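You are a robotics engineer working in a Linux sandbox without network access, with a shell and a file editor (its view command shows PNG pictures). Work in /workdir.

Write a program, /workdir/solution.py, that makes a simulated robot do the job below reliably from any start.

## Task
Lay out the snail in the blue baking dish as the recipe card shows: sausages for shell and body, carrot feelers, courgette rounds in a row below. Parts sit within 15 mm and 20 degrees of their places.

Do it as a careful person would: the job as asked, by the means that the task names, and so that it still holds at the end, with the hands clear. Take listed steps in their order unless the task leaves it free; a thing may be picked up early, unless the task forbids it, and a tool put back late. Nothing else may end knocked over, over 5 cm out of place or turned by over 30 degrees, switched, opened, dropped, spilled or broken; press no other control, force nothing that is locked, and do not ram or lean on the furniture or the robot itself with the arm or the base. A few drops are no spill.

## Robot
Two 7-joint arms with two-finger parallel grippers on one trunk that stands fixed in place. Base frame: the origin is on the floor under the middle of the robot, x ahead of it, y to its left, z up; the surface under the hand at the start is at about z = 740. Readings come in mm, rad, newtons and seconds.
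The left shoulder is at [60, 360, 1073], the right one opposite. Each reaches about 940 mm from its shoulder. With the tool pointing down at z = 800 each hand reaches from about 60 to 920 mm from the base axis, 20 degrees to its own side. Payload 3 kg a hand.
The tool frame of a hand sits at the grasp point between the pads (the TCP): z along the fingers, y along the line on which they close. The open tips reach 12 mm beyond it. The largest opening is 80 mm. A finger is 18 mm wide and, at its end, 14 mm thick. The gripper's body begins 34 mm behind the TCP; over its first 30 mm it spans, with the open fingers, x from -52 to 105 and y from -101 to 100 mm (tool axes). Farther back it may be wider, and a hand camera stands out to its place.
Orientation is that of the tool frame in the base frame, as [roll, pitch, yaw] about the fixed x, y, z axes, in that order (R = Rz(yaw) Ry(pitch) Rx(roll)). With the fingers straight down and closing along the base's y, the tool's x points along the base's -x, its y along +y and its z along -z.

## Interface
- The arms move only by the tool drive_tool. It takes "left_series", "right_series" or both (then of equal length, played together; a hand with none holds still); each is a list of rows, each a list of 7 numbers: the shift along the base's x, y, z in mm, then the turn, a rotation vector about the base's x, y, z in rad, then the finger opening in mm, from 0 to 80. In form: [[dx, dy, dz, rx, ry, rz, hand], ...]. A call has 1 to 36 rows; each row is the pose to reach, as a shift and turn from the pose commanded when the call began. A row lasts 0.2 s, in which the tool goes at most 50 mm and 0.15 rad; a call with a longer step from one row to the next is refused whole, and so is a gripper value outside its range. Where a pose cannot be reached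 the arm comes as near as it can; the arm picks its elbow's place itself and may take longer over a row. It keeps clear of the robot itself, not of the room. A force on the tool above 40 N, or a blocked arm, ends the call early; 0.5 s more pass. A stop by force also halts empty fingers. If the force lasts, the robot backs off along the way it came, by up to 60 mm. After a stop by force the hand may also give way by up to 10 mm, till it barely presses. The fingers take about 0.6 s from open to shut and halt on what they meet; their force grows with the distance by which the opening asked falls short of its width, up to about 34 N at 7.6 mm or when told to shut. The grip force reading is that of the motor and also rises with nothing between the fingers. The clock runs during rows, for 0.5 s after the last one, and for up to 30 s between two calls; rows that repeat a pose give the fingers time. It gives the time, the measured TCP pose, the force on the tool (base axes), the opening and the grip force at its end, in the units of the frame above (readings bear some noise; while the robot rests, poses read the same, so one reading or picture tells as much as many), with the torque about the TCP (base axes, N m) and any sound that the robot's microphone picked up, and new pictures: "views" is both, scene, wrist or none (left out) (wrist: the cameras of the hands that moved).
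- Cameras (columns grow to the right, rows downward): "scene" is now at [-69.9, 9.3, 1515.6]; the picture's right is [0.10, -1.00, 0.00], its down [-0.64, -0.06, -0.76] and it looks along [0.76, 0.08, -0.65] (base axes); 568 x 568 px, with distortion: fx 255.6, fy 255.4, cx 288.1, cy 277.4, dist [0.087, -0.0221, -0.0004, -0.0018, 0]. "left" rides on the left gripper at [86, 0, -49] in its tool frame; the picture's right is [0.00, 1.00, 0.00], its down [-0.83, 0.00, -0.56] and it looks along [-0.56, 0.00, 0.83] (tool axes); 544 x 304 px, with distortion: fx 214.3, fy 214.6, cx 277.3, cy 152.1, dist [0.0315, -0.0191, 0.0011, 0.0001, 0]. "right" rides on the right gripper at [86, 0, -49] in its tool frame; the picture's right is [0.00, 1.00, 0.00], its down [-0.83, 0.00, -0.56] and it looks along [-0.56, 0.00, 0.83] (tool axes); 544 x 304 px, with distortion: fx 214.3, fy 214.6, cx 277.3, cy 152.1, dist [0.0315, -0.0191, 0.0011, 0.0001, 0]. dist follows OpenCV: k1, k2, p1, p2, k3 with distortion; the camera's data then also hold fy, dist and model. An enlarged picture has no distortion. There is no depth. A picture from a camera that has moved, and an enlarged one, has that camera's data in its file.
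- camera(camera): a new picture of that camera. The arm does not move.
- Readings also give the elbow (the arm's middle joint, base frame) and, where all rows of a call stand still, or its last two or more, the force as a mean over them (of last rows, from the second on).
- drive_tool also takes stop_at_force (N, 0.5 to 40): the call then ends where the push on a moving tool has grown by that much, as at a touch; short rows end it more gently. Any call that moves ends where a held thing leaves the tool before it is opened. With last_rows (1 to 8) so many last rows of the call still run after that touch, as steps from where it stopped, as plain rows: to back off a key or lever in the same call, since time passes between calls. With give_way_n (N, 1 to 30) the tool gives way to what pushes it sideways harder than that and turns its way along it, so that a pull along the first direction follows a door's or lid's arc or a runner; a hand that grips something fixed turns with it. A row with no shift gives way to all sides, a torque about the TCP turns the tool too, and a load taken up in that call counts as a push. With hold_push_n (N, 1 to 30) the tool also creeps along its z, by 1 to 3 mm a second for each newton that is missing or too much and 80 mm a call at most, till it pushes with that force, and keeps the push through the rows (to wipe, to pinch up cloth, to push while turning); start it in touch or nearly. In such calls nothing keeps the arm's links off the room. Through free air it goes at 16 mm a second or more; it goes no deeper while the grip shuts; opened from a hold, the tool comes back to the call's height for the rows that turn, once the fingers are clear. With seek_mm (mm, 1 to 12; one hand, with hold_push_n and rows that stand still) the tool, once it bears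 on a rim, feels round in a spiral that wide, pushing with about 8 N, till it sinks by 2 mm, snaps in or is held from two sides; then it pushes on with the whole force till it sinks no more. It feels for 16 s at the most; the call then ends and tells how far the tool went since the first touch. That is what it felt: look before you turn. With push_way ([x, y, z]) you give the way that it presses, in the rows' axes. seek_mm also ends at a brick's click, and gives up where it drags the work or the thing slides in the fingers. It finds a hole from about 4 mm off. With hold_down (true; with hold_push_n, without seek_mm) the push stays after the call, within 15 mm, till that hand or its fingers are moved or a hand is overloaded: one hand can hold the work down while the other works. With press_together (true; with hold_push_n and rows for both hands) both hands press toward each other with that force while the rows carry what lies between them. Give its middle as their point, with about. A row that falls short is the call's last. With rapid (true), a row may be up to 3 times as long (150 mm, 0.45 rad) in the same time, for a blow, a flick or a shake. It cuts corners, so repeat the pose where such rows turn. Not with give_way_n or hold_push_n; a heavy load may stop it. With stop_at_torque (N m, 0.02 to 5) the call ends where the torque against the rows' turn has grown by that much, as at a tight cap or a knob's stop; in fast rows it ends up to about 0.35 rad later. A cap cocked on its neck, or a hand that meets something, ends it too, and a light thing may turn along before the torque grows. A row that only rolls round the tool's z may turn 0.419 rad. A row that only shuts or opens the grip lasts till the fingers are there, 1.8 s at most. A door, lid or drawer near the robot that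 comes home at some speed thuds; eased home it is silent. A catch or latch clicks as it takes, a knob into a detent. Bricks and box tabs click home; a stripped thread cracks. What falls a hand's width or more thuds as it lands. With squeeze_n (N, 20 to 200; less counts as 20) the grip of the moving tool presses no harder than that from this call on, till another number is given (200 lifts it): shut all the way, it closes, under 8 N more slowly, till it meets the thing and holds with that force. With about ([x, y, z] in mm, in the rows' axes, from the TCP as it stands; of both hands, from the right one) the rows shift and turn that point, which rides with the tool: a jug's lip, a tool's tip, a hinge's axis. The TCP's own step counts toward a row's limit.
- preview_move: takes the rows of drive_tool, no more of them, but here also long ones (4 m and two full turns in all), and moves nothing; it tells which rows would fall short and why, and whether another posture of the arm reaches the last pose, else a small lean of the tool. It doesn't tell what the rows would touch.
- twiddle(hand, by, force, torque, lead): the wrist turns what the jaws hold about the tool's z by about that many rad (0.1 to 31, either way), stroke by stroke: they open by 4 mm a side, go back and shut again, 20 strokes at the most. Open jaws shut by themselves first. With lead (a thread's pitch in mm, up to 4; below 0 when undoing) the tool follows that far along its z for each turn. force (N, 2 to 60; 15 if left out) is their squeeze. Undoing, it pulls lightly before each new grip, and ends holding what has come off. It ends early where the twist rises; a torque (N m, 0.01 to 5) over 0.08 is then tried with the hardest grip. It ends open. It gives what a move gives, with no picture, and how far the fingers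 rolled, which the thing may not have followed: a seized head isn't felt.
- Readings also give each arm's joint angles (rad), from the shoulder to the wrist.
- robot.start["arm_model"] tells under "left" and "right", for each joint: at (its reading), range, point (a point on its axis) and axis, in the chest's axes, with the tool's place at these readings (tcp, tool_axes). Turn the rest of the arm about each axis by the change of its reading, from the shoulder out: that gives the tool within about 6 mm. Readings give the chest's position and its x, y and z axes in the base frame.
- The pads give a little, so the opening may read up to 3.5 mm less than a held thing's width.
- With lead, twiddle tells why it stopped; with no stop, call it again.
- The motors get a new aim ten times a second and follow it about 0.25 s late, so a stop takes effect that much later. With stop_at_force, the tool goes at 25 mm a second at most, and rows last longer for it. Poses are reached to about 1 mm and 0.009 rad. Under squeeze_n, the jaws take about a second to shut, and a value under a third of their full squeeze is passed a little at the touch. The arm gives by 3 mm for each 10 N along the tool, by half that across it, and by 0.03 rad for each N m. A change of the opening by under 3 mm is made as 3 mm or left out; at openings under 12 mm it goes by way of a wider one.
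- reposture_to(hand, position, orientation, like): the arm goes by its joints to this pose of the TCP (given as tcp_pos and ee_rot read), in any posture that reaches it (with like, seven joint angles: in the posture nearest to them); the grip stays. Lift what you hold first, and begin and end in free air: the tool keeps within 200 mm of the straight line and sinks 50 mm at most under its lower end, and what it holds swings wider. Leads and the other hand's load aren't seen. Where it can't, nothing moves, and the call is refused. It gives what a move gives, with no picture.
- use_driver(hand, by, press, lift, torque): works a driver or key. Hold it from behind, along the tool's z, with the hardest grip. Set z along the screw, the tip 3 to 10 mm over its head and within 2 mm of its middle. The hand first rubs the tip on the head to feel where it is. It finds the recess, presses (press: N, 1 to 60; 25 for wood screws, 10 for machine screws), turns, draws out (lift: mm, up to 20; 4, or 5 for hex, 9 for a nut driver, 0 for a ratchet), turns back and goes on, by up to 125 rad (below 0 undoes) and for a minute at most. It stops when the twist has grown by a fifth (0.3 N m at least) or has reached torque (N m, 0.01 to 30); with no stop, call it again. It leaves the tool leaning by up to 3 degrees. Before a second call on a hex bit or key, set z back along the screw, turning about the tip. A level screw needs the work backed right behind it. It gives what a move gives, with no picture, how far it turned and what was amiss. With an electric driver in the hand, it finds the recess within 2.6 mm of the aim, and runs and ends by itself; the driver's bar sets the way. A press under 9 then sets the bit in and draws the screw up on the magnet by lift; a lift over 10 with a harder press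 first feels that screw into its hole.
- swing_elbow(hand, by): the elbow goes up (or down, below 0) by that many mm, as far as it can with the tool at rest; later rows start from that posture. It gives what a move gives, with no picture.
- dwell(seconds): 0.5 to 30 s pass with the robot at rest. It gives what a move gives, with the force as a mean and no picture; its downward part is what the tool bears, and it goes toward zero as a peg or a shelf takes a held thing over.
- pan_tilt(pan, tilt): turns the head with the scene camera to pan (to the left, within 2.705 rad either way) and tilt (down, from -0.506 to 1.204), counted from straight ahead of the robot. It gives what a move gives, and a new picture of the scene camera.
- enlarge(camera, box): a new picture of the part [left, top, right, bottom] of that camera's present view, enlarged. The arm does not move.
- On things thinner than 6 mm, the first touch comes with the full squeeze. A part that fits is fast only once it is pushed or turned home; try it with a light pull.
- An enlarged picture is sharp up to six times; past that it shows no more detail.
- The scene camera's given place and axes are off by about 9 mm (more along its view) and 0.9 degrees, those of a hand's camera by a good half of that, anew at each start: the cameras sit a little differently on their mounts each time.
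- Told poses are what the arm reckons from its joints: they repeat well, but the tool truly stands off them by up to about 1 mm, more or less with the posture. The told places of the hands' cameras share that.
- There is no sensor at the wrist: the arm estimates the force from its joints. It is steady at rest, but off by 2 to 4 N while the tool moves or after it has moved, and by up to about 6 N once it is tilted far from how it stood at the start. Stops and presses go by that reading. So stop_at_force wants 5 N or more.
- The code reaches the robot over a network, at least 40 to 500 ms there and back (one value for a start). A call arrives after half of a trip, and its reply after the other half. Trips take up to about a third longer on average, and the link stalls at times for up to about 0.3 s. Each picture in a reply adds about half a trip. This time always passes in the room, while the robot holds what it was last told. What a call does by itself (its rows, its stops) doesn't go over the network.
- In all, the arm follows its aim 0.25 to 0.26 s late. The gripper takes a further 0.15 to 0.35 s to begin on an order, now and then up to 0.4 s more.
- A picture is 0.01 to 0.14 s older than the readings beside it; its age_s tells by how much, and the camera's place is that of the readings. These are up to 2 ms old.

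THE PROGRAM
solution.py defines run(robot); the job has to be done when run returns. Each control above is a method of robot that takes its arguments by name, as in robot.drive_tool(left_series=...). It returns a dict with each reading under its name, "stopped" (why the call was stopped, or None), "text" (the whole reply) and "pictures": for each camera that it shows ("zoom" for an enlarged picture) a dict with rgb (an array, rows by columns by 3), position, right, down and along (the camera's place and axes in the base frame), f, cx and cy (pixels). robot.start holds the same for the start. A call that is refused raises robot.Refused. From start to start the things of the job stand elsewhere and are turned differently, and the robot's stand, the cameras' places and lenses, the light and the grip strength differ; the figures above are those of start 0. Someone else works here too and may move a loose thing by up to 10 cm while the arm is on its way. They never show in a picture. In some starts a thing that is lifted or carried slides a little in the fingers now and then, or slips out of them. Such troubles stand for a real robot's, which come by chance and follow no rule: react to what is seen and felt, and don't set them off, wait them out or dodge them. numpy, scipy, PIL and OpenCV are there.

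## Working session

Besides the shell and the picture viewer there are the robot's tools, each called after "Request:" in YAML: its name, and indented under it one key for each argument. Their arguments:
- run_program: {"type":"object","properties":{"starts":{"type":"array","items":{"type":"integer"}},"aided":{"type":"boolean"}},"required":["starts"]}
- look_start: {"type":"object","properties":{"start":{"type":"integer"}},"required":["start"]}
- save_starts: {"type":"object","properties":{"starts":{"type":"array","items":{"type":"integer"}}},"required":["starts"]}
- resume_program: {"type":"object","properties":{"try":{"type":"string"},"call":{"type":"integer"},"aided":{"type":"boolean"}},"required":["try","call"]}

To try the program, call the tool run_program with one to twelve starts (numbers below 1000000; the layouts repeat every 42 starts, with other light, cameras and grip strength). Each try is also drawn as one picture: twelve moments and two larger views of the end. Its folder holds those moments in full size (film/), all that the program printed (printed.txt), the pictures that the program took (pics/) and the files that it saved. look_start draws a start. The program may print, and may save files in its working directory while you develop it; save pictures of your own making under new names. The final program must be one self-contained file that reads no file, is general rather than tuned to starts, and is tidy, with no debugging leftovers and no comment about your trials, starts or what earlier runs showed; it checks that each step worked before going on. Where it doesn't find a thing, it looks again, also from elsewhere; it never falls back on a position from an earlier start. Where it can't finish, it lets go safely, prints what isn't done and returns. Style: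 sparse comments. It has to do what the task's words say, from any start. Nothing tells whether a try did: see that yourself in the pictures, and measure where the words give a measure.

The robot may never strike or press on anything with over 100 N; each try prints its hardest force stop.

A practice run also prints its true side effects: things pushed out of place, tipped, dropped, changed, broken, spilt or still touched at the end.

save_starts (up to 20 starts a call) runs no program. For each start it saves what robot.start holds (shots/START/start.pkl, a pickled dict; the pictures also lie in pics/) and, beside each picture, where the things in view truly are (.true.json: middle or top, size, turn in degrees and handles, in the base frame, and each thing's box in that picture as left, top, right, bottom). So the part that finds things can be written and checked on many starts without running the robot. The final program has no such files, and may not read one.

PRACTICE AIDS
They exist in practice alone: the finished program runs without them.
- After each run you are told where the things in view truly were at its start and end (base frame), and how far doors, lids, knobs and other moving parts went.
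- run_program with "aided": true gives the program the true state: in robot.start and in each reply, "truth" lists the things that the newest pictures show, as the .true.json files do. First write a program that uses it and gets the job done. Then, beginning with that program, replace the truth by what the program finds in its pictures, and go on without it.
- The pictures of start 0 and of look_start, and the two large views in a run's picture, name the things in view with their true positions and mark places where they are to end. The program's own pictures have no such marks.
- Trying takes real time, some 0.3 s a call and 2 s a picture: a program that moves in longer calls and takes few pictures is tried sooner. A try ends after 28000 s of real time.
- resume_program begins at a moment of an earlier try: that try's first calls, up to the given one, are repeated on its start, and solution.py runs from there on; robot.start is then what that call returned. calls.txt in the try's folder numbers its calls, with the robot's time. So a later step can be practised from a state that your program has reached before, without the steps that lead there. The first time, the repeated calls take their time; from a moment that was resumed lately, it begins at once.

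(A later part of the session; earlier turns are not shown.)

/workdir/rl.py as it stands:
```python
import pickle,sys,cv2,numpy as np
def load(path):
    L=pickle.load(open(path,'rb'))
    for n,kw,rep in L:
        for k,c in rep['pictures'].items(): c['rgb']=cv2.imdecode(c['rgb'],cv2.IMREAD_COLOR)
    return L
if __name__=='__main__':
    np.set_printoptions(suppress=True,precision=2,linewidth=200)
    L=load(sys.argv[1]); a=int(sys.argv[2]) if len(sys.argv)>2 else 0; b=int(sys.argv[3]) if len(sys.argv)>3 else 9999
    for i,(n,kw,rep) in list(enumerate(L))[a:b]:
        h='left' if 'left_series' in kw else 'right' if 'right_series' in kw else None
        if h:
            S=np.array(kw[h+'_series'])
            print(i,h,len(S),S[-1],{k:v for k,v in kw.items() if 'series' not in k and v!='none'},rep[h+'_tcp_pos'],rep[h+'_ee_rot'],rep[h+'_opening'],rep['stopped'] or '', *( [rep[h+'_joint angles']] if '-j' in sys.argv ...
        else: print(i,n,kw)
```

View /workdir/runs/023_start49/film.png

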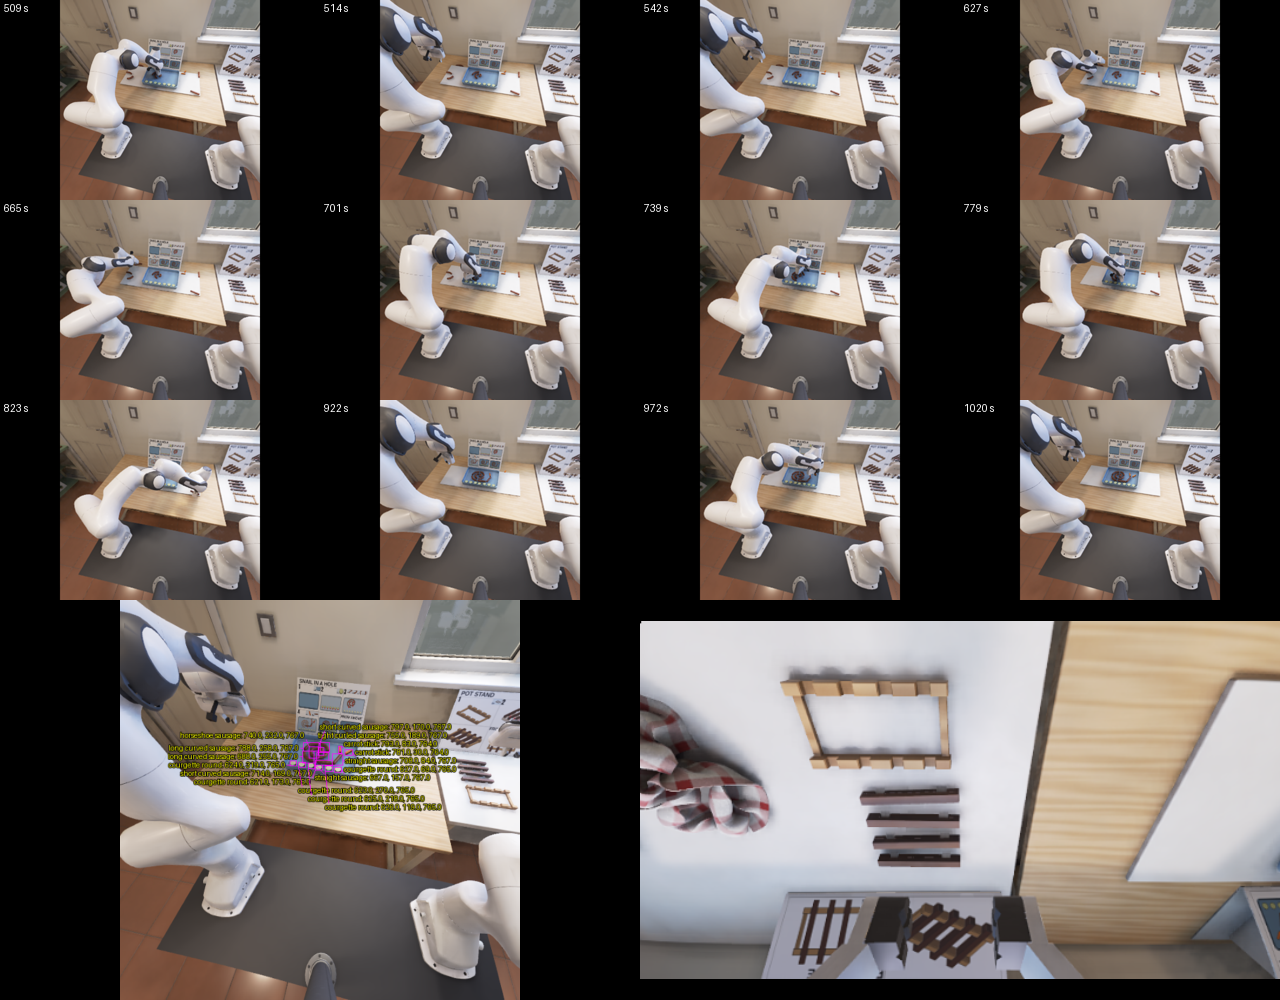

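Request:
run_program:
  starts: [91,96,97,60,44,46,51,52]

```text
start 91: the program ran to its end; ended at 791 s after 245 calls; force stops 0; side effects: none; picture: runs/024_start91/film.png
truly, at the start (base frame, mm): tight curled sausage middle [530.0, 509.0, 752.0], turned 69.0 degrees; horseshoe sausage middle [776.0, 443.0, 761.0], turned -160.0 degrees; short curved sausage middle [652.0, 516.0, 761.0], turned 136.0 degrees; short curved sausage middle [730.0, 560.0, 761.0], turned -103.0 degrees; long curved sausage middle [908.0, 494.0, 749.0], turned -88.0 degrees; long curved sausage middle [515.0, 404.0, 749.0], turned -111.0 degrees; straight sausage middle [577.0, -204.0, 761.0], turned -109.0 degrees; straight sausage middle [863.0, -251.0, 761.0], turned 1.0 degrees; carrot stick middle [850.0, -72.0, 758.0], turned -90.0 degrees; carrot stick middle [897.0, -92.0, 756.0], turned 164.0 degrees; courgette round middle [785.0, -75.0, 759.0], turned -90.0 degrees; courgette round middle [791.0, -173.0, 759.0], turned 62.0 degrees; courgette round middle [705.0, -141.0, 759.0], turned 81.0 degrees; courgette round middle [781.0, -268.0, 755.0], turned -105.0 degrees; courgette round middle [543.0, 107.0, 756.0], turned -88.0 degrees; courgette round middle [514.0, -24.0, 747.0], turned 2.0 degrees
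truly, at the end (base frame, mm): tight curled sausage middle [757.0, 196.0, 767.0], turned 178.0 degrees; horseshoe sausage middle [740.0, 234.0, 767.0], turned 0.0 degrees; short curved sausage middle [795.0, 169.0, 767.0], turned -137.0 degrees; short curved sausage middle [718.0, 173.0, 767.0], turned 134.0 degrees; long curved sausage middle [689.0, 257.0, 767.0], turned 45.0 degrees; long curved sausage middle [789.0, 259.0, 767.0], turned -45.0 degrees; straight sausage middle [671.0, 156.0, 767.0], turned -90.0 degrees; straight sausage middle [710.0, 83.0, 767.0], turned -22.0 degrees; carrot stick middle [793.0, 85.0, 764.0], turned -162.0 degrees; carrot stick middle [784.0, 33.0, 764.0], turned -40.0 degrees; courgette round middle [625.0, 172.0, 765.0], turned -39.0 degrees; courgette round middle [627.0, 270.0, 765.0], turned 126.0 degrees; courgette round middle [626.0, 221.0, 765.0], turned -10.0 degrees; courgette round middle [626.0, 320.0, 765.0], turned -122.0 degrees; courgette round middle [626.0, 70.0, 765.0], turned -44.0 degrees; courgette round middle [628.0, 120.0, 765.0], turned 101.0 degrees
Trouble: the left hand didn't get there: it fell short.
The snail is laid out.

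start 96: the program ran to its end; ended at 642 s after 196 calls; force stops 0; side effects: none; picture: runs/024_start96/film.png
truly, at the start (base frame, mm): tight curled sausage middle [542.0, 243.0, 761.0], turned -120.0 degrees; horseshoe sausage middle [771.0, 219.0, 761.0], turned 2.0 degrees; short curved sausage middle [617.0, 305.0, 761.0], turned -171.0 degrees; short curved sausage middle [784.0, 304.0, 761.0], turned 52.0 degrees; long curved sausage middle [857.0, 270.0, 749.0], turned 89.0 degrees; long curved sausage middle [549.0, 365.0, 761.0], turned -12.0 degrees; straight sausage middle [559.0, -409.0, 761.0], turned -156.0 degrees; straight sausage middle [846.0, -339.0, 760.0], turned 179.0 degrees; carrot stick middle [761.0, -385.0, 758.0], turned -81.0 degrees; carrot stick middle [694.0, -476.0, 746.0], turned 1.0 degrees; courgette round middle [763.0, -267.0, 759.0], turned 24.0 degrees; courgette round middle [687.0, -348.0, 759.0], turned 81.0 degrees; courgette round middle [851.0, -282.0, 754.0], turned -50.0 degrees; courgette round middle [834.0, -421.0, 759.0], turned -68.0 degrees; courgette round middle [629.0, -324.0, 759.0], turned 178.0 degrees; courgette round middle [472.0, -210.0, 747.0], turned 175.0 degrees
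truly, at the end (base frame, mm): tight curled sausage middle [704.0, -8.0, 767.0], turned -180.0 degrees; horseshoe sausage middle [688.0, 34.0, 767.0], turned -1.0 degrees; short curved sausage middle [663.0, -28.0, 767.0], turned 136.0 degrees; short curved sausage middle [744.0, -30.0, 767.0], turned -134.0 degrees; long curved sausage middle [637.0, 60.0, 767.0], turned 45.0 degrees; long curved sausage middle [737.0, 60.0, 767.0], turned -45.0 degrees; straight sausage middle [619.0, -41.0, 767.0], turned -90.0 degrees; straight sausage middle [658.0, -116.0, 767.0], turned 158.0 degrees; carrot stick middle [741.0, -116.0, 764.0], turned -162.0 degrees; carrot stick middle [734.0, -167.0, 764.0], turned -40.0 degrees; courgette round middle [577.0, -29.0, 765.0], turned 112.0 degrees; courgette round middle [578.0, 20.0, 765.0], turned 111.0 degrees; courgette round middle [574.0, 120.0, 765.0], turned -112.0 degrees; courgette round middle [578.0, 71.0, 765.0], turned 153.0 degrees; courgette round middle [577.0, -130.0, 765.0], turned 172.0 degrees; courgette round middle [575.0, -179.0, 765.0], turned 47.0 degrees
The snail is laid out.

start 97: the program ran to its end; ended at 777 s after 224 calls; force stops 0; side effects: none; picture: runs/024_start97/film.png
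truly, at the start (base frame, mm): tight curled sausage middle [501.0, 436.0, 761.0], turned 19.0 degrees; horseshoe sausage middle [800.0, 425.0, 761.0], turned -97.0 degrees; short curved sausage middle [486.0, 330.0, 749.0], turned 90.0 degrees; short curved sausage middle [724.0, 565.0, 761.0], turned -9.0 degrees; long curved sausage middle [818.0, 538.0, 761.0], turned -86.0 degrees; long curved sausage middle [482.0, 528.0, 749.0], turned -80.0 degrees; straight sausage middle [540.0, -204.0, 761.0], turned 179.0 degrees; straight sausage middle [863.0, -167.0, 749.0], turned -83.0 degrees; carrot stick middle [689.0, -217.0, 758.0], turned -121.0 degrees; carrot stick middle [747.0, -176.0, 758.0], turned 90.0 degrees; courgette round middle [783.0, -96.0, 759.0], turned -107.0 degrees; courgette round middle [680.0, -146.0, 759.0], turned -102.0 degrees; courgette round middle [760.0, -267.0, 756.0], turned 158.0 degrees; courgette round middle [664.0, -75.0, 759.0], turned -9.0 degrees; courgette round middle [494.0, -45.0, 756.0], turned -96.0 degrees; courgette round middle [605.0, -147.0, 759.0], turned 160.0 degrees
truly, at the end (base frame, mm): tight curled sausage middle [701.0, 195.0, 767.0], turned -180.0 degrees; horseshoe sausage middle [690.0, 236.0, 767.0], turned -3.0 degrees; short curved sausage middle [669.0, 170.0, 767.0], turned 133.0 degrees; short curved sausage middle [742.0, 173.0, 767.0], turned -135.0 degrees; long curved sausage middle [740.0, 259.0, 767.0], turned -45.0 degrees; long curved sausage middle [639.0, 262.0, 767.0], turned 44.0 degrees; straight sausage middle [620.0, 159.0, 767.0], turned 90.0 degrees; straight sausage middle [659.0, 84.0, 767.0], turned -22.0 degrees; carrot stick middle [732.0, 32.0, 764.0], turned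 -40.0 degrees; carrot stick middle [741.0, 83.0, 764.0], turned 18.0 degrees; courgette round middle [578.0, 219.0, 765.0], turned -27.0 degrees; courgette round middle [577.0, 271.0, 765.0], turned 147.0 degrees; courgette round middle [575.0, 320.0, 765.0], turned -170.0 degrees; courgette round middle [578.0, 122.0, 765.0], turned 100.0 degrees; courgette round middle [575.0, 20.0, 765.0], turned -51.0 degrees; courgette round middle [577.0, 170.0, 765.0], turned -1.0 degrees
Trouble: something has moved.
Trouble: something has moved.
The snail is laid out.

start 60: the program ran to its end; ended at 610 s after 195 calls; force stops 0; side effects: none; picture: runs/024_start60/film.png
truly, at the start (base frame, mm): tight curled sausage middle [526.0, 406.0, 749.0], turned -133.0 degrees; horseshoe sausage middle [834.0, 376.0, 761.0], turned 152.0 degrees; short curved sausage middle [534.0, 318.0, 749.0], turned -101.0 degrees; short curved sausage middle [897.0, 486.0, 758.0], turned 18.0 degrees; long curved sausage middle [735.0, 429.0, 761.0], turned -112.0 degrees; long curved sausage middle [588.0, 481.0, 761.0], turned 13.0 degrees; straight sausage middle [534.0, -237.0, 758.0], turned -167.0 degrees; straight sausage middle [794.0, -301.0, 761.0], turned 47.0 degrees; carrot stick middle [887.0, -128.0, 758.0], turned -179.0 degrees; carrot stick middle [798.0, -133.0, 758.0], turned 114.0 degrees; courgette round middle [704.0, -324.0, 754.0], turned -149.0 degrees; courgette round middle [855.0, -177.0, 759.0], turned 2.0 degrees; courgette round middle [706.0, -185.0, 759.0], turned -85.0 degrees; courgette round middle [897.0, -282.0, 756.0], turned 8.0 degrees; courgette round middle [655.0, -125.0, 759.0], turned 110.0 degrees; courgette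 round middle [538.0, -153.0, 754.0], turned 100.0 degrees
truly, at the end (base frame, mm): tight curled sausage middle [755.0, 143.0, 767.0], turned -177.0 degrees; horseshoe sausage middle [736.0, 184.0, 767.0], turned -2.0 degrees; short curved sausage middle [714.0, 121.0, 767.0], turned 132.0 degrees; short curved sausage middle [793.0, 119.0, 767.0], turned -136.0 degrees; long curved sausage middle [788.0, 207.0, 767.0], turned -45.0 degrees; long curved sausage middle [690.0, 211.0, 767.0], turned 46.0 degrees; straight sausage middle [669.0, 108.0, 767.0], turned -90.0 degrees; straight sausage middle [708.0, 34.0, 767.0], turned -22.0 degrees; carrot stick middle [782.0, -19.0, 764.0], turned 141.0 degrees; carrot stick middle [791.0, 33.0, 764.0], turned 18.0 degrees; courgette round middle [626.0, 223.0, 765.0], turned -28.0 degrees; courgette round middle [625.0, 170.0, 765.0], turned 106.0 degrees; courgette round middle [627.0, 120.0, 765.0], turned 7.0 degrees; courgette round middle [629.0, 264.0, 765.0], turned 33.0 degrees; courgette round middle [625.0, -30.0, 765.0], turned -140.0 degrees; courgette round middle [626.0, 70.0, 765.0], turned 168.0 degrees
The snail is laid out.

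start 44: the program ran to its end; ended at 531 s after 181 calls; force stops 0; side effects: none; picture: runs/024_start44/film.png
truly, at the start (base frame, mm): tight curled sausage middle [473.0, 236.0, 749.0], turned -47.0 degrees; horseshoe sausage middle [708.0, 317.0, 761.0], turned -4.0 degrees; short curved sausage middle [628.0, 498.0, 761.0], turned -125.0 degrees; short curved sausage middle [808.0, 458.0, 761.0], turned 24.0 degrees; long curved sausage middle [714.0, 418.0, 761.0], turned -112.0 degrees; long curved sausage middle [449.0, 329.0, 749.0], turned 98.0 degrees; straight sausage middle [572.0, -304.0, 761.0], turned -168.0 degrees; straight sausage middle [716.0, -376.0, 757.0], turned 129.0 degrees; carrot stick middle [800.0, -172.0, 758.0], turned -90.0 degrees; carrot stick middle [830.0, -337.0, 758.0], turned 8.0 degrees; courgette round middle [757.0, -277.0, 759.0], turned -104.0 degrees; courgette round middle [856.0, -206.0, 753.0], turned 147.0 degrees; courgette round middle [847.0, -294.0, 755.0], turned -91.0 degrees; courgette round middle [698.0, -261.0, 759.0], turned 120.0 degrees; courgette round middle [622.0, -162.0, 759.0], turned 22.0 degrees; courgette round middle [605.0, -247.0, 759.0], turned 160.0 degrees
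truly, at the end (base frame, mm): tight curled sausage middle [705.0, 94.0, 767.0], turned 180.0 degrees; horseshoe sausage middle [688.0, 134.0, 767.0], turned 1.0 degrees; short curved sausage middle [668.0, 69.0, 767.0], turned 136.0 degrees; short curved sausage middle [744.0, 70.0, 767.0], turned -136.0 degrees; long curved sausage middle [737.0, 160.0, 767.0], turned -44.0 degrees; long curved sausage middle [638.0, 159.0, 767.0], turned -135.0 degrees; straight sausage middle [620.0, 55.0, 767.0], turned 90.0 degrees; straight sausage middle [659.0, -17.0, 767.0], turned 158.0 degrees; carrot stick middle [742.0, -17.0, 764.0], turned -162.0 degrees; carrot stick middle [732.0, -68.0, 764.0], turned -40.0 degrees; courgette round middle [572.0, 121.0, 765.0], turned 87.0 degrees; courgette round middle [578.0, 170.0, 765.0], turned 15.0 degrees; courgette round middle [575.0, 218.0, 765.0], turned -4.0 degrees; courgette round middle [578.0, 68.0, 765.0], turned 115.0 degrees; courgette round middle [576.0, -80.0, 765.0], turned 140.0 degrees; courgette round middle [577.0, 19.0, 765.0], turned 158.0 degrees
The snail is laid out.

start 46: the program ran to its end; ended at 740 s after 212 calls; force stops 0; side effects: none; picture: runs/024_start46/film.png
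truly, at the start (base frame, mm): tight curled sausage middle [567.0, 501.0, 761.0], turned 75.0 degrees; horseshoe sausage middle [790.0, 425.0, 761.0], turned 0.0 degrees; short curved sausage middle [665.0, 435.0, 761.0], turned -32.0 degrees; short curved sausage middle [775.0, 597.0, 761.0], turned 84.0 degrees; long curved sausage middle [800.0, 502.0, 761.0], turned 0.0 degrees; long curved sausage middle [668.0, 583.0, 761.0], turned -178.0 degrees; straight sausage middle [504.0, -128.0, 749.0], turned -109.0 degrees; straight sausage middle [807.0, -254.0, 761.0], turned -149.0 degrees; carrot stick middle [911.0, -231.0, 746.0], turned 77.0 degrees; carrot stick middle [886.0, -122.0, 758.0], turned -109.0 degrees; courgette round middle [819.0, -80.0, 759.0], turned -20.0 degrees; courgette round middle [822.0, -171.0, 759.0], turned -148.0 degrees; courgette round middle [720.0, -75.0, 759.0], turned 10.0 degrees; courgette round middle [709.0, -256.0, 759.0], turned 94.0 degrees; courgette round middle [655.0, -75.0, 759.0], turned 110.0 degrees; courgette round middle [664.0, -134.0, 759.0], turned -18.0 degrees
truly, at the end (base frame, mm): tight curled sausage middle [748.0, 194.0, 767.0], turned 173.0 degrees; horseshoe sausage middle [739.0, 234.0, 767.0], turned -1.0 degrees; short curved sausage middle [792.0, 173.0, 767.0], turned -135.0 degrees; short curved sausage middle [715.0, 168.0, 767.0], turned 135.0 degrees; long curved sausage middle [789.0, 259.0, 767.0], turned -46.0 degrees; long curved sausage middle [689.0, 259.0, 767.0], turned 45.0 degrees; straight sausage middle [670.0, 158.0, 767.0], turned -90.0 degrees; straight sausage middle [708.0, 84.0, 767.0], turned -22.0 degrees; carrot stick middle [782.0, 32.0, 764.0], turned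 140.0 degrees; carrot stick middle [792.0, 83.0, 764.0], turned -162.0 degrees; courgette round middle [628.0, 223.0, 765.0], turned -42.0 degrees; courgette round middle [626.0, 270.0, 765.0], turned -158.0 degrees; courgette round middle [627.0, 120.0, 765.0], turned 174.0 degrees; courgette round middle [624.0, 319.0, 765.0], turned 42.0 degrees; courgette round middle [625.0, 19.0, 765.0], turned -132.0 degrees; courgette round middle [627.0, 170.0, 765.0], turned -55.0 degrees
The snail is laid out.

start 51: the program ran to its end; ended at 556 s after 187 calls; force stops 0; side effects: none; picture: runs/024_start51/film.png
truly, at the start (base frame, mm): tight curled sausage middle [464.0, 222.0, 749.0], turned 174.0 degrees; horseshoe sausage middle [740.0, 275.0, 761.0], turned 0.0 degrees; short curved sausage middle [523.0, 322.0, 761.0], turned 66.0 degrees; short curved sausage middle [821.0, 427.0, 761.0], turned -45.0 degrees; long curved sausage middle [698.0, 340.0, 761.0], turned 167.0 degrees; long curved sausage middle [591.0, 463.0, 759.0], turned 101.0 degrees; straight sausage middle [570.0, -403.0, 761.0], turned -45.0 degrees; straight sausage middle [773.0, -404.0, 761.0], turned 115.0 degrees; carrot stick middle [800.0, -222.0, 758.0], turned -90.0 degrees; carrot stick middle [865.0, -379.0, 746.0], turned -115.0 degrees; courgette round middle [852.0, -240.0, 754.0], turned -176.0 degrees; courgette round middle [678.0, -220.0, 759.0], turned 125.0 degrees; courgette round middle [674.0, -294.0, 759.0], turned 175.0 degrees; courgette round middle [849.0, -317.0, 755.0], turned -95.0 degrees; courgette round middle [581.0, -240.0, 759.0], turned -2.0 degrees; courgette round middle [605.0, -297.0, 759.0], turned 160.0 degrees
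truly, at the end (base frame, mm): tight curled sausage middle [701.0, 44.0, 767.0], turned 178.0 degrees; horseshoe sausage middle [688.0, 84.0, 767.0], turned 0.0 degrees; short curved sausage middle [743.0, 23.0, 767.0], turned -134.0 degrees; short curved sausage middle [666.0, 21.0, 767.0], turned 134.0 degrees; long curved sausage middle [738.0, 110.0, 767.0], turned -45.0 degrees; long curved sausage middle [638.0, 110.0, 767.0], turned 45.0 degrees; straight sausage middle [620.0, 8.0, 767.0], turned -90.0 degrees; straight sausage middle [661.0, -66.0, 767.0], turned -22.0 degrees; carrot stick middle [742.0, -66.0, 764.0], turned -162.0 degrees; carrot stick middle [735.0, -119.0, 764.0], turned 140.0 degrees; courgette round middle [574.0, 122.0, 765.0], turned 139.0 degrees; courgette round middle [579.0, -30.0, 765.0], turned 151.0 degrees; courgette round middle [578.0, 70.0, 765.0], turned -105.0 degrees; courgette round middle [576.0, 171.0, 765.0], turned -104.0 degrees; courgette round middle [578.0, -79.0, 765.0], turned -140.0 degrees; courgette round middle [574.0, 22.0, 765.0], turned -8.0 degrees
The snail is laid out.

start 52: the program ran to its end; ended at 551 s after 186 calls; force stops 0; side effects: none; picture: runs/024_start52/film.png
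truly, at the start (base frame, mm): tight curled sausage middle [561.0, 268.0, 761.0], turned 36.0 degrees; horseshoe sausage middle [702.0, 295.0, 761.0], turned 44.0 degrees; short curved sausage middle [583.0, 415.0, 761.0], turned 108.0 degrees; short curved sausage middle [888.0, 447.0, 761.0], turned -67.0 degrees; long curved sausage middle [801.0, 432.0, 761.0], turned 81.0 degrees; long curved sausage middle [671.0, 429.0, 761.0], turned -59.0 degrees; straight sausage middle [559.0, -327.0, 761.0], turned 171.0 degrees; straight sausage middle [768.0, -419.0, 759.0], turned 111.0 degrees; carrot stick middle [839.0, -365.0, 758.0], turned -93.0 degrees; carrot stick middle [901.0, -338.0, 755.0], turned -168.0 degrees; courgette round middle [785.0, -225.0, 759.0], turned -90.0 degrees; courgette round middle [755.0, -293.0, 759.0], turned 8.0 degrees; courgette round middle [690.0, -386.0, 759.0], turned -21.0 degrees; courgette round middle [862.0, -237.0, 759.0], turned 128.0 degrees; courgette round middle [516.0, -178.0, 747.0], turned -91.0 degrees; courgette round middle [655.0, -297.0, 759.0], turned 160.0 degrees
truly, at the end (base frame, mm): tight curled sausage middle [750.0, 42.0, 767.0], turned 178.0 degrees; horseshoe sausage middle [738.0, 83.0, 767.0], turned -3.0 degrees; short curved sausage middle [791.0, 18.0, 767.0], turned -136.0 degrees; short curved sausage middle [713.0, 18.0, 767.0], turned 134.0 degrees; long curved sausage middle [787.0, 106.0, 767.0], turned -45.0 degrees; long curved sausage middle [687.0, 108.0, 767.0], turned 45.0 degrees; straight sausage middle [669.0, 5.0, 767.0], turned 90.0 degrees; straight sausage middle [708.0, -68.0, 767.0], turned 158.0 degrees; carrot stick middle [791.0, -67.0, 764.0], turned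 -162.0 degrees; carrot stick middle [781.0, -118.0, 764.0], turned 140.0 degrees; courgette round middle [627.0, -30.0, 765.0], turned 10.0 degrees; courgette round middle [626.0, 69.0, 765.0], turned -169.0 degrees; courgette round middle [625.0, 169.0, 765.0], turned -22.0 degrees; courgette round middle [625.0, 119.0, 765.0], turned -143.0 degrees; courgette round middle [625.0, -130.0, 765.0], turned 154.0 degrees; courgette round middle [627.0, 20.0, 765.0], turned 157.0 degrees
The snail is laid out.
```

```bash
cd /workdir && for s in 91 96 97 60 44 46 51 52; do echo "== $s"; grep -E "drag|!!|untangle|doubt|stop|inspection|opening|try [3-9]|held|real" runs/024_start$s/debug.txt | cut -c1-170; done
```

```text
== 91
[45]    held True 0.86 [0.5 0.  1. ] [-0.  -0.8  0. ] 33.3
[63]    held True 0.91 [0.6 0.  1.1] [-0.  -0.7  0. ] 33.0
[117] !! Trouble: the left hand didn't get there: it fell short.
[123] ('tight', -24.0, 34.8, -90) try 3
[134]    held True 0.44 [ 0.2  0.1 -0.5] [-0.   2.3  0.7] 17.9
[137]   drag long [908.3 492.5 749. ] -88 now 1000.0 cost 2.7 by [20. 20.  0.] 16
[156] ('long', -85.2, -27.5, 135) try 3
[245] !! The snail is laid out.
[245] real 1152 s, cpu 80 s
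== 96
[105]    held True 0.41 [0.  0.1 0.5] [-4.1 -0.  -0. ] 17.2
[108]   drag long [856.7 269.7 749. ] 90 now 1000.0 cost 2.1 by [10. 50.  0.] 24
[124] ('long', -85.2, -27.5, 135) try 3
[172]    set-down stop [0.3 0.2 1.8] 
[196] !! The snail is laid out.
[196] real 972 s, cpu 75 s
== 97
[78] !! Trouble: something has moved.
[82] ('round', -150, -95.3, 0) try 3
[84] !! Trouble: something has moved.
[88] ('round', -150, -95.3, 0) try 4
[108]    held True 0.38 [0.6 0.1 1.3] [ 0.   1.3 -0.1] 17.7
[109]    set-down stop [0.5 0.  1.7] 
[147]   drag short [486.5 330.1 749. ] 91 now 7.4 cost 1.6 by [-20.  20.  -0.] 24
[163] ('short', -4.4, -0.5, -135) try 3
[167]    held True 0.83 [ 0.7 -0.2  1.9] [ 7.2 -0.2  0. ] 17.7
[168]    set-down stop [ 0.6 -0.7  1.6] 
[184]   drag straight [ 862.6 -164.2  749. ] 98 now 1000.0 cost 2.5 by [ 20. -40.   0.] -48
[224] !! The snail is laid out.
[224] real 1185 s, cpu 116 s
== 60
[32]    set-down stop [0.2 0.6 2.4] 
[75]    held True 0.45 [ 0.9 -0.  -0.3] [ 0.  13.9  0. ] 32.8
[77]    set-down stop [ 0.4 -0.7  2.5] 
[92]    held True 0.55 [ 0.8 -0.  -0. ] [-0.1  0.  -3.8] 18.8
[121]    held True 0.27 [ 0.1  0.2 -1. ] [-0.   2.3  0.4] 17.6
[129]    set-down stop [0.7 0.1 1.5] 
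[177]    set-down stop [ 0.2 -0.3  2.2] 
[195] !! The snail is laid out.
[195] real 931 s, cpu 55 s
== 44
[75]    held True 0.59 [-0.   0.5 -0. ] [-5.9 -0.   0.1] 34.4
[181] !! The snail is laid out.
[181] real 814 s, cpu 53 s
== 46
[77]    held True 0.75 [1.  0.1 4.3] [ 0. -0. -0.] 32.9
[212] !! The snail is laid out.
[212] real 1066 s, cpu 63 s
== 51
[121]    opening 19.4 for 19.3
[187] !! The snail is laid out.
[187] real 841 s, cpu 52 s
== 52
[115]    dish in doubt
[186] !! The snail is laid out.
[186] real 823 s, cpu 50 s
```

```bash
cd /workdir && sed -n '/^\[10[0-9]\]/,/^\[13[0-9]\]/p' runs/024_start91/debug.txt | cut -c1-170; echo; awk -F'[][]' '$2>=66 && $2<=100' runs/024_start97/debug.txt | cut -c1-170; python rl.py runs/024_start91/log.pkl 110 121 -j | cut -c1-220
```

```text
[106]   left takes tight [532.  507.7 752. ] tilt 45 cost 4.1 direct False lean 15
[110]    relay costs [2.  2.1 2.  2.  2.2 2.1]
[115]    track tight [582.  488.7 761. ] known True 2.7 0.08
[117] !! Trouble: the left hand didn't get there: it fell short.
[123] ('tight', -24.0, 34.8, -90) try 3
[123]   left takes tight [584.5 489.8 761. ] tilt 0 cost 0.9 direct True lean 0
[130]   left takes long [516.4 403.6 749. ] tilt 0 cost 3.4 direct True lean 6

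[68]   right takes round [ 760.7 -265.4  756. ] tilt 34 cost 3.3 direct False lean 14
[72]    relay costs [2.2 2.2 2.2 2.2 2.2 2.2]
[76] ('round', -150, -95.3, 0) try 2
[76]   left takes round [ 611.1 -130.3  759. ] tilt 0 cost 1.1 direct True lean 14
[78]    track carrot [ 746.6 -174.   758.5] known False 0.0 0.00
[78] !! Trouble: something has moved.
[82] ('round', -150, -95.3, 0) try 3
[82]   left takes round [ 610.9 -130.6  759. ] tilt 0 cost 1.1 direct True lean 14
[84]    track carrot [ 747.1 -174.2  758.5] known False 0.0 0.00
[84] !! Trouble: something has moved.
[88] ('round', -150, -95.3, 0) try 4
[88]   left takes round [ 610.7 -130.7  759. ] tilt 0 cost 1.1 direct True lean 14
110 left 1 [ 0.17 -0.06 -0.05 -0.    0.   -0.    0.  ] {'squeeze_n': 20} [533.2, 506.6, 762.8] [3.063, 0.246, 2.866] 48.3  [-0.571, 0.525, 0.112, 2.449, -0.709, -0.082, -0.031]
111 left 26 [ 33.11 -15.    64.49   0.87  -0.1   -2.22   0.  ] {} [565.8, 490.8, 827.1] [2.894, -0.433, 0.55] 47.4  [-0.906, 0.515, 0.433, 2.215, -2.091, -0.054, -1.114]
112 left 7 [ 7.01 -2.9  -7.94  0.24 -0.05 -0.43  0.  ] {'views': 'wrist'} [574.0, 488.4, 819.3] [3.138, -0.546, 0.001] 47.4  [-0.956, 0.576, 0.529, 2.15, -2.421, -0.012, -1.286]
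113 left 3 [ -0.28   0.   -50.87   0.     0.     0.     0.  ] {'stop_at_force': 6} [573.3, 488.8, 768.4] [3.138, -0.546, 0.003] 47.4  [-1.007, 0.733, 0.576, 2.114, -2.52, 0.093, -1.276]
114 left 1 [-0.07 -0.12 -0.    0.    0.   -0.   64.9 ] {'squeeze_n': 20} [573.3, 488.6, 768.4] [-3.134, -0.547, -0.003] 65.3  [-1.0, 0.728, 0.571, 2.117, -2.515, 0.098, -1.278]
115 left 4 [-16.63  -0.06  67.38  -0.     0.    -0.    64.9 ] {'views': 'wrist'} [556.4, 487.6, 835.7] [3.138, -0.539, 0.004] 65.3  [-0.993, 0.503, 0.548, 2.208, -2.429, -0.037, -1.265]
116 left 24 [15.38  0.08 24.14 -0.9   0.15  2.16 64.9 ] {} [571.3, 488.7, 859.9] [2.963, 0.171, 2.32] 65.3  [-0.047, 0.574, -0.351, 1.843, -2.632, -0.574, 1.604]
117 left 21 [12.96 -0.27 20.1  -0.24  0.16  1.93 64.9 ] {'views': 'wrist'} [572.2, 488.1, 860.3] [3.014, 0.196, 2.566] 65.3  [-0.168, 0.567, -0.169, 1.808, -2.845, -0.567, 2.042]
118 left 9 [ 17.8   71.9  149.7   -0.07   0.23   0.56  64.9 ] {} [571.4, 488.6, 863.8] [3.014, 0.195, 2.581] 65.3  [-0.157, 0.56, -0.183, 1.812, -2.843, -0.572, 2.058]
119 left 6 [  0.    0.  146.2  -0.    0.   -0.   64.9] {} [570.3, 488.5, 871.5] [3.009, 0.202, 2.58] 65.3  [-0.154, 0.539, -0.187, 1.824, -2.841, -0.572, 2.054]
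120 reposture_to {'hand': 'left', 'position': [590.0, 560.0, 1010.0], 'orientation': [3.141592653589793, 0, 3.141592653589793], 'like': [0.077, -0.389, 0.117, 2.41, 0.047, 1.117, 0.162]}
```

```bash
cd /workdir && cat src/a_geom.py
```

```text
"""Lay out the sausage snail of the recipe card in the blue baking dish. Lengths are in mm."""
import contextlib
import copy

import cv2
import numpy as np
from scipy.ndimage import binary_fill_holes, map_coordinates, uniform_filter1d
from scipy.spatial.transform import Rotation

TABLE_Z, BOARD_Z, FLOOR_Z, RIM_Z = 740.0, 752.0, 758.0, 792.0
UP = np.array([0.0, 0.0, 1.0])
DOWN = np.diag([-1.0, 1.0, -1.0])
TIP = 12.4

# The card's view from above, step by step: kind, middle (right of and above the dish's middle), turn in degrees.
RECIPE = [
    [("round", x, -95.3, 0) for x in (150, 100, 50, 0, -50, -100, -150)],
    [("horseshoe", -64.0, 17.8, 90), ("tight", -24.0, 34.8, -90), ("long", -85.1, 63.1, 45),
     ("long", -85.2, -27.5, 135), ("short", -4.4, 69.8, -45), ("short", -4.4, -0.5, -135)],
    [("straight", 12.5, -52.6, 0), ("straight", 85.5, -12.0, 68), ("carrot", 86.0, 71.6, 108),
     ("carrot", 137.3, 61.5, 50)],
]


# ---------------------------------------------------------------- geometry

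def norm(a):
    return np.linalg.norm(a, axis=-1)


def unit(a):
    return a / (norm(a)[..., None] + 1e-12)


def dot(a, b):
    return (a * b).sum(-1)


def rot(vector):
    vector = np.array(vector, float)
    return Rotation.from_rotvec(vector.reshape(-1, 3)).as_matrix().reshape(*vector.shape, 3)


def inverse(matrix):
    return np.swapaxes(matrix, -1, -2)


def turned(matrix, vector):
    return (matrix @ vector[..., None])[..., 0]


def rotvec(matrix):
    return Rotation.from_matrix(matrix).as_rotvec()


def rot_z(angle):
    return rot(np.multiply.outer(angle, UP))


def wrap(angle):
    return (angle + np.pi) % (2 * np.pi) - np.pi


def swing(a, b):
    """The shortest turn from direction a to direction b, as a rotation vector."""
    axis = np.cross(a, b)
    return unit(axis) * np.arctan2(norm(axis), dot(a, b))[..., None]


def rect_distance(points, hx, hy, corner=0.0):
    x, y = abs(points[..., 0]) - hx + corner, abs(points[..., 1]) - hy + corner
    return np.hypot(np.maximum(x, 0), np.maximum(y, 0)) + np.minimum(np.maximum(x, y), 0) - corner


def extrude(flat, height):
    return np.hypot(np.maximum(flat, 0), np.maximum(height, 0)) + np.minimum(np.maximum(flat, height), 0)


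def rect_loop(hx, hy, corner, step):
    """Points round a rounded rectangle, and their outward normals."""
    points, normals = [], []
    for i, signs in enumerate([(1, 1, 0), (-1, 1, 0), (-1, -1, 0), (1, -1, 0)]):
        centre = np.array([hx - corner, hy - corner, 0]) * signs
        for a in (i + np.linspace(0, 1, 7 if corner else 2)) * np.pi / 2:
            normals.append(np.array([np.cos(a), np.sin(a), 0]))
            points.append(centre + corner * normals[-1])
        start, normal, length = points[-1], normals[-1], 2 * ((hy if i % 2 else hx) - corner)
        for s in np.linspace(0, length, int(length / step) + 2)[1:-1]:
            points.append(start + s * np.cross(UP, normal))
            normals.append(normal)
    return np.array(points), np.array(normals)


def facing(normals, outward):
    return normals * np.where(dot(normals, outward) < 0, -1, 1)[:, None]


class Tube:
    """A sausage: an arc along x that bulges toward +y, with round ends."""
    colour, radius, half_height = "meat", 9.3, 9.0

    def __init__(self, bend, half_length):
        self.bend, self.half_length, self.half_angle = bend, half_length, half_length / bend
        self.hub = -bend * (1 + np.cos(self.half_angle)) / 2
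        self.beads, self.tangents = self.spine(np.linspace(-half_length, half_length, 15))
        self.bead_radius, self.bulge = self.radius, self.beads[7, 1]
        self.rocks = 2 < self.bulge < 8
        ball = unit(np.array([(x, y, z) for x in (-1, 0, 1) for y in (-1, 0, 1) for z in (-1, 0, 1) if x or y or z]))
        self.skin = (self.beads[:, None] + ball * [self.radius, self.radius, self.half_height]).reshape(-1, 3)
        self.skin = self.skin[self.distance(self.skin) > -0.6]

    def spine(self, s):
        a = np.asarray(s) / self.bend
        return (np.stack([self.bend * np.sin(a), self.hub + self.bend * np.cos(a), 0 * a], -1),
                np.stack([np.cos(a), -np.sin(a), 0 * a], -1))

    def distance(self, points):
        x, y = points[..., 0], points[..., 1] - self.hub
        a = np.clip(np.arctan2(x, y), -self.half_angle, self.half_angle)
        return np.sqrt((x - self.bend * np.sin(a)) ** 2 + (y - self.bend * np.cos(a)) ** 2
                       + points[..., 2] ** 2) - self.radius

    def grips(self):
        """Places to grip, the directions along the pads there, and their costs."""
        if self.bend < 25:
            return np.array([self.beads[7], self.beads[0] * (0, 1, 0)]), np.eye(3)[:2], np.array([0, 0.8])
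        s = np.linspace(-1, 1, 13)
        return *self.spine(s * (self.half_length - 3)), 0.4 * s ** 2 + 0.8 * s ** 6

    def drag_points(self):
        """Pairs of places on the top, for the two fingertips."""
        return self.spine(np.array([[-0.6, 0.6], [-0.85, 0.2], [-0.2, 0.85]]) * self.half_length)[0] + self.half_height * UP

    def extent(self, centre, along, across):
        """From where to where the part reaches across a grip, between the pads."""
        beads = self.spine(np.linspace(-1, 1, 61) * self.half_length)[0] - centre[:, None]
        square = self.radius ** 2 - np.maximum(abs(dot(beads, along[:, None])) - 9, 0) ** 2
        middle, half = dot(beads, across[:, None]), np.where(square > 0, np.sqrt(abs(square)), -np.inf)
        return (middle - half).min(1), (middle + half).max(1)

    def outline(self, eye):
        sight = unit(self.beads - eye)
        side = unit(np.cross(self.tangents, sight))
        centres, normals = [self.beads, self.beads], [side, -side]
        a = np.linspace(0, np.pi, 9)[1:-1, None]
        for i, way in ((0, -1), (-1, 1)):
            centres.append(np.tile(self.beads[i], (len(a), 1)))
            normals.append(np.cos(a) * side[i] + way * np.sin(a) * np.cross(sight[i], side[i]))
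        normals = np.vstack(normals)
        points = np.vstack(centres) + self.radius * normals
        free = norm(np.cross(self.beads - eye, unit(points - eye)[:, None])).min(1) > self.radius - 0.4
        free[1::2] &= norm(points[1::2] - (0, self.hub, 0)) > 15
        return points[free], normals[free]


class Slab:
    """An upright prism on a rounded rectangle."""
    rocks = False

    def __init__(self, colour, hx, hy, corner, half_height, step=5.0):
        self.colour, self.size, self.half_height = colour, (hx, hy, corner), half_height
        self.loop, self.normals = rect_loop(hx, hy, corner, step)
        self.skin = np.vstack([self.loop + z * half_height * UP for z in (-1, 0, 1)])
        self.beads, self.bead_radius = (self.loop - 0.8 * half_height * self.normals)[::2], 1.25 * half_height

    def distance(self, points):
        return extrude(rect_distance(points, *self.size), abs(points[..., 2]) - self.half_height)

    def grips(self):
        if self.size[2]:
            return np.zeros((12, 3)), rot_z(np.arange(12) * np.pi / 12)[..., 0], np.zeros(12)
        centres = np.vstack([np.outer(np.arange(-18, 19, 6), (1, 0, 0)), np.outer((-6, -3, 0, 3, 6), (0, 1, 0))])
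        return centres, np.eye(3)[[0] * 7 + [1] * 5], norm(centres / (18, 6, 1)) ** 2 + np.repeat((0, 0.6), (7, 5))

    def drag_points(self):
        ways = rot_z(np.arange(6 if self.size[2] else 1) * np.pi / 6)[..., 0] * 0.55 * self.size[0]
        return np.stack([-ways, ways], 1) + self.half_height * UP

    def extent(self, centre, along, across):
        reach = dot(self.skin - centre[:, None], across[:, None])
        return reach.min(1), reach.max(1)

    def outline(self, eye):
        front = dot(self.loop - eye, self.normals) < 0
        points, normals = [], []
        for way in (1, -1):
            edge = self.loop + way * self.half_height * UP
            shown = front != (way * eye[2] > self.half_height)
            across = unit(np.cross(np.cross(UP, self.normals), edge - eye))
            points.append(edge[shown])
            normals.append(facing(across, self.normals + way * UP)[shown])
        flip = front != np.roll(front, 1)
        for z in (-0.5, 0, 0.5):
            edge = (self.loop + np.roll(self.loop, 1, 0))[flip] / 2 + z * self.half_height * UP
            points.append(edge)
            normals.append(facing(unit(np.cross(UP, edge - eye)), edge))
        return np.vstack(points), np.vstack(normals)


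class Dish:
    """Its origin is the middle of the rim."""
    colour, size, half_height = "blue", (135.0, 190.0, 25.0), RIM_Z - 2.5 - BOARD_Z

    def __init__(self):
        self.loop, self.normals = rect_loop(*self.size, 12.0)

    def distance(self, points):
        flat, z = rect_distance(points, *self.size), points[..., 2]
        return np.minimum(extrude(abs(flat + 0.5) - 3.5, z - 2.5), extrude(flat, z + RIM_Z - 2.5 - FLOOR_Z))

    def outline(self, eye):
        sight = unit(self.loop - eye)
        normals = facing(unit(np.cross(np.cross(UP, self.normals), sight)), self.normals)
        shown = dot(sight, self.normals) > -0.12
        return (self.loop + 2.5 * normals)[shown], normals[shown]


SHAPES = {
    "long": Tube(71.0, 44.2), "short": Tube(54.3, 31.0), "horseshoe": Tube(37.0, 46.8), "tight": Tube(20.2, 19.4),
    "straight": Tube(1e4, 38.2), "carrot": Slab("orange", 25, 6.5, 0, 6.5), "round": Slab("green", 18, 18, 18, 7),
    "board": Slab("white", 170, 430, 0, 6, 20.0), "dish": Dish(),
}
PERIOD = {"round": np.pi / 12, "straight": np.pi, "carrot": np.pi}


class Body:
    def __init__(self, kind, p=(0, 0, 0), R=np.eye(3)):
        self.kind, self.shape = kind, SHAPES[kind]
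        self.p, self.R = np.array(p, float), R
        self.flat, self.known, self.views = True, False, []
        self.searches = self.relays = self.misses = 0

    def moved(self, p, R):
        other = copy.copy(self)
        other.p, other.R = np.array(p, float), R
        return other

    def local(self, points):
        return (points - self.p) @ self.R

    def world(self, points):
        return points @ self.R.T + self.p

    def distance(self, points):
        return self.shape.distance(self.local(points))

    @property
    def yaw(self):
        return np.arctan2(self.R[1, 0], self.R[0, 0])

    @property
    def tilt(self):
        return np.arccos(min(abs(self.R[2, 2]), 1.0))

    def face_up(self):
        """Of the poses that look alike, take the one with z uppermost."""
        if self.kind == "straight":
            y = unit(np.cross(UP, self.R[:, 0]))
            self.R = np.column_stack([self.R[:, 0], y, np.cross(self.R[:, 0], y)])
        elif self.kind == "carrot":
            self.R = max((self.R @ rot([k * np.pi / 2, 0, 0]) for k in range(4)), key=lambda R: R[2, 2])
        elif self.R[2, 2] < 0:
            self.R = self.R @ DOWN

    def offset(self, other):
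        """How far apart two poses of a part are, in mm and rad."""
        period = PERIOD.get(self.kind, 2 * np.pi)
        turn = abs((self.yaw - other.yaw + period / 2) % period - period / 2)
        return norm(self.p - other.p), 0.0 if self.kind == "round" else turn


class World:
    """The table with the board, the dish, the card that leans behind them, and the parts."""
    CARD_FOOT, CARD_MIDDLE, CARD_HALF, CARD_LEAN = 198.0, 17.0, 218.0, 0.34

    def __init__(self, x, y, yaw):
        self.dish = Body("dish", (x, y, RIM_Z - 2.5), rot_z(yaw))
        self.board = Body("board", (x, y, BOARD_Z - 6), rot_z(yaw))
        self.parts = [Body(slot[0]) for step in RECIPE for slot in step]

    def goal(self, slot):
        kind, right, above, turn = slot
        p = self.dish.world(np.array([above, -right, 0.0]))
        p[2] = FLOOR_Z + SHAPES[kind].half_height
        return Body(kind, p, rot_z(self.dish.yaw + np.radians(turn - 90)))

    def level(self, points):
        on_board = rect_distance(self.board.local(points), *self.board.shape.size) < 0
        in_dish = rect_distance(self.dish.local(points), *Dish.size) < 0
        return np.where(in_dish, FLOOR_Z, np.where(on_board, BOARD_Z, TABLE_Z))

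    def behind_card(self, local):
        return (local[..., 0] - self.CARD_FOOT - self.CARD_LEAN * (local[..., 2] + 6)) / np.hypot(1, self.CARD_LEAN)

    def card_distance(self, points):
        local = self.board.local(points)
        return extrude(-self.behind_card(local), abs(local[..., 1] - self.CARD_MIDDLE) - self.CARD_HALF) - 3

    def fixed_distance(self, points):
        return np.minimum.reduce([points[..., 2] - TABLE_Z, self.board.distance(points), self.dish.distance(points),
                                  self.card_distance(points)])

    def others(self, skip=None):
        return [part for part in self.parts if part.known and part is not skip]

    def part_distance(self, points, skip=None):
        result = np.full(points.shape[:-1], 60.0)
        x, y = np.ascontiguousarray(points[..., 0]), np.ascontiguousarray(points[..., 1])
        low = points[..., 2] < 815
        for part in self.others(skip):
            near = low & (abs(x - part.p[0]) < 85) & (abs(y - part.p[1]) < 85)
            result[near] = np.minimum(result[near], part.distance(points[near]))
        return result

    def distance(self, points, skip=None):
        return np.minimum(self.fixed_distance(points), self.part_distance(points, skip))

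    def hidden(self, eye, points):
        """Whether the board's edge, the dish's wall or the card stands between the eye and the points."""
        def sight_at(z):
            return points + (eye - points) * ((z - points[:, 2]) / (eye[2] - points[:, 2]))[:, None]
        board = (points[:, 2] < BOARD_Z - 0.5) & (self.board.distance(sight_at(BOARD_Z)) < 1)
        foot, rim = (rect_distance(self.dish.local(q), *Dish.size) for q in (points, sight_at(RIM_Z)))
        wall = (points[:, 2] < RIM_Z - 8) & ((foot * rim < 0) | (abs(rim) < 6))
        a, b = self.board.local(points), self.board.local(eye)
        depth_a, depth_b = self.behind_card(a), self.behind_card(b)
        crossing = a[:, 1] + (b[1] - a[:, 1]) * depth_a / np.maximum(depth_a - depth_b, 1e-6)
        return board | wall | ((depth_a > 0) & (abs(crossing - self.CARD_MIDDLE) < self.CARD_HALF))


def finger_points(opening):
    """The outline of both fingers in the tool frame: a block at the tip, flaring out toward the hand."""
    one = [(x, y, z) for x in (-9, -3, 3, 9) for y, z in
           ((0, TIP), (7, TIP), (14, TIP), (14, 7), (14, 2), (14, -3), (17.5, -9), (21, -15), (24.5, -21), (29, -29))]
    one = np.array(one + [(x, 0, 5) for x in (-9, 9)], float)
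    one = one + np.multiply.outer(np.asarray(opening) / 2, (0, 1, 0))[..., None, :]
    return np.concatenate([one, one * (1, -1, 1)], -2)


HAND_POINTS = np.vstack([rect_loop(30, 101, 0, 16)[0] - 34 * UP, rect_loop(52, 101, 0, 40)[0] - 62 * UP,
                         rect_loop(20, 23, 0, 16)[0] + (86, 0, -36), rect_loop(24, 23, 0, 30)[0] + (94, 0, -70),
                         rect_loop(11, 60, 0, 16)[0] + (-41, 0, -40)]
                        + [rect_loop(60, 60, 60, 99)[0][::4] - z * UP for z in (130, 200, 260)])
```

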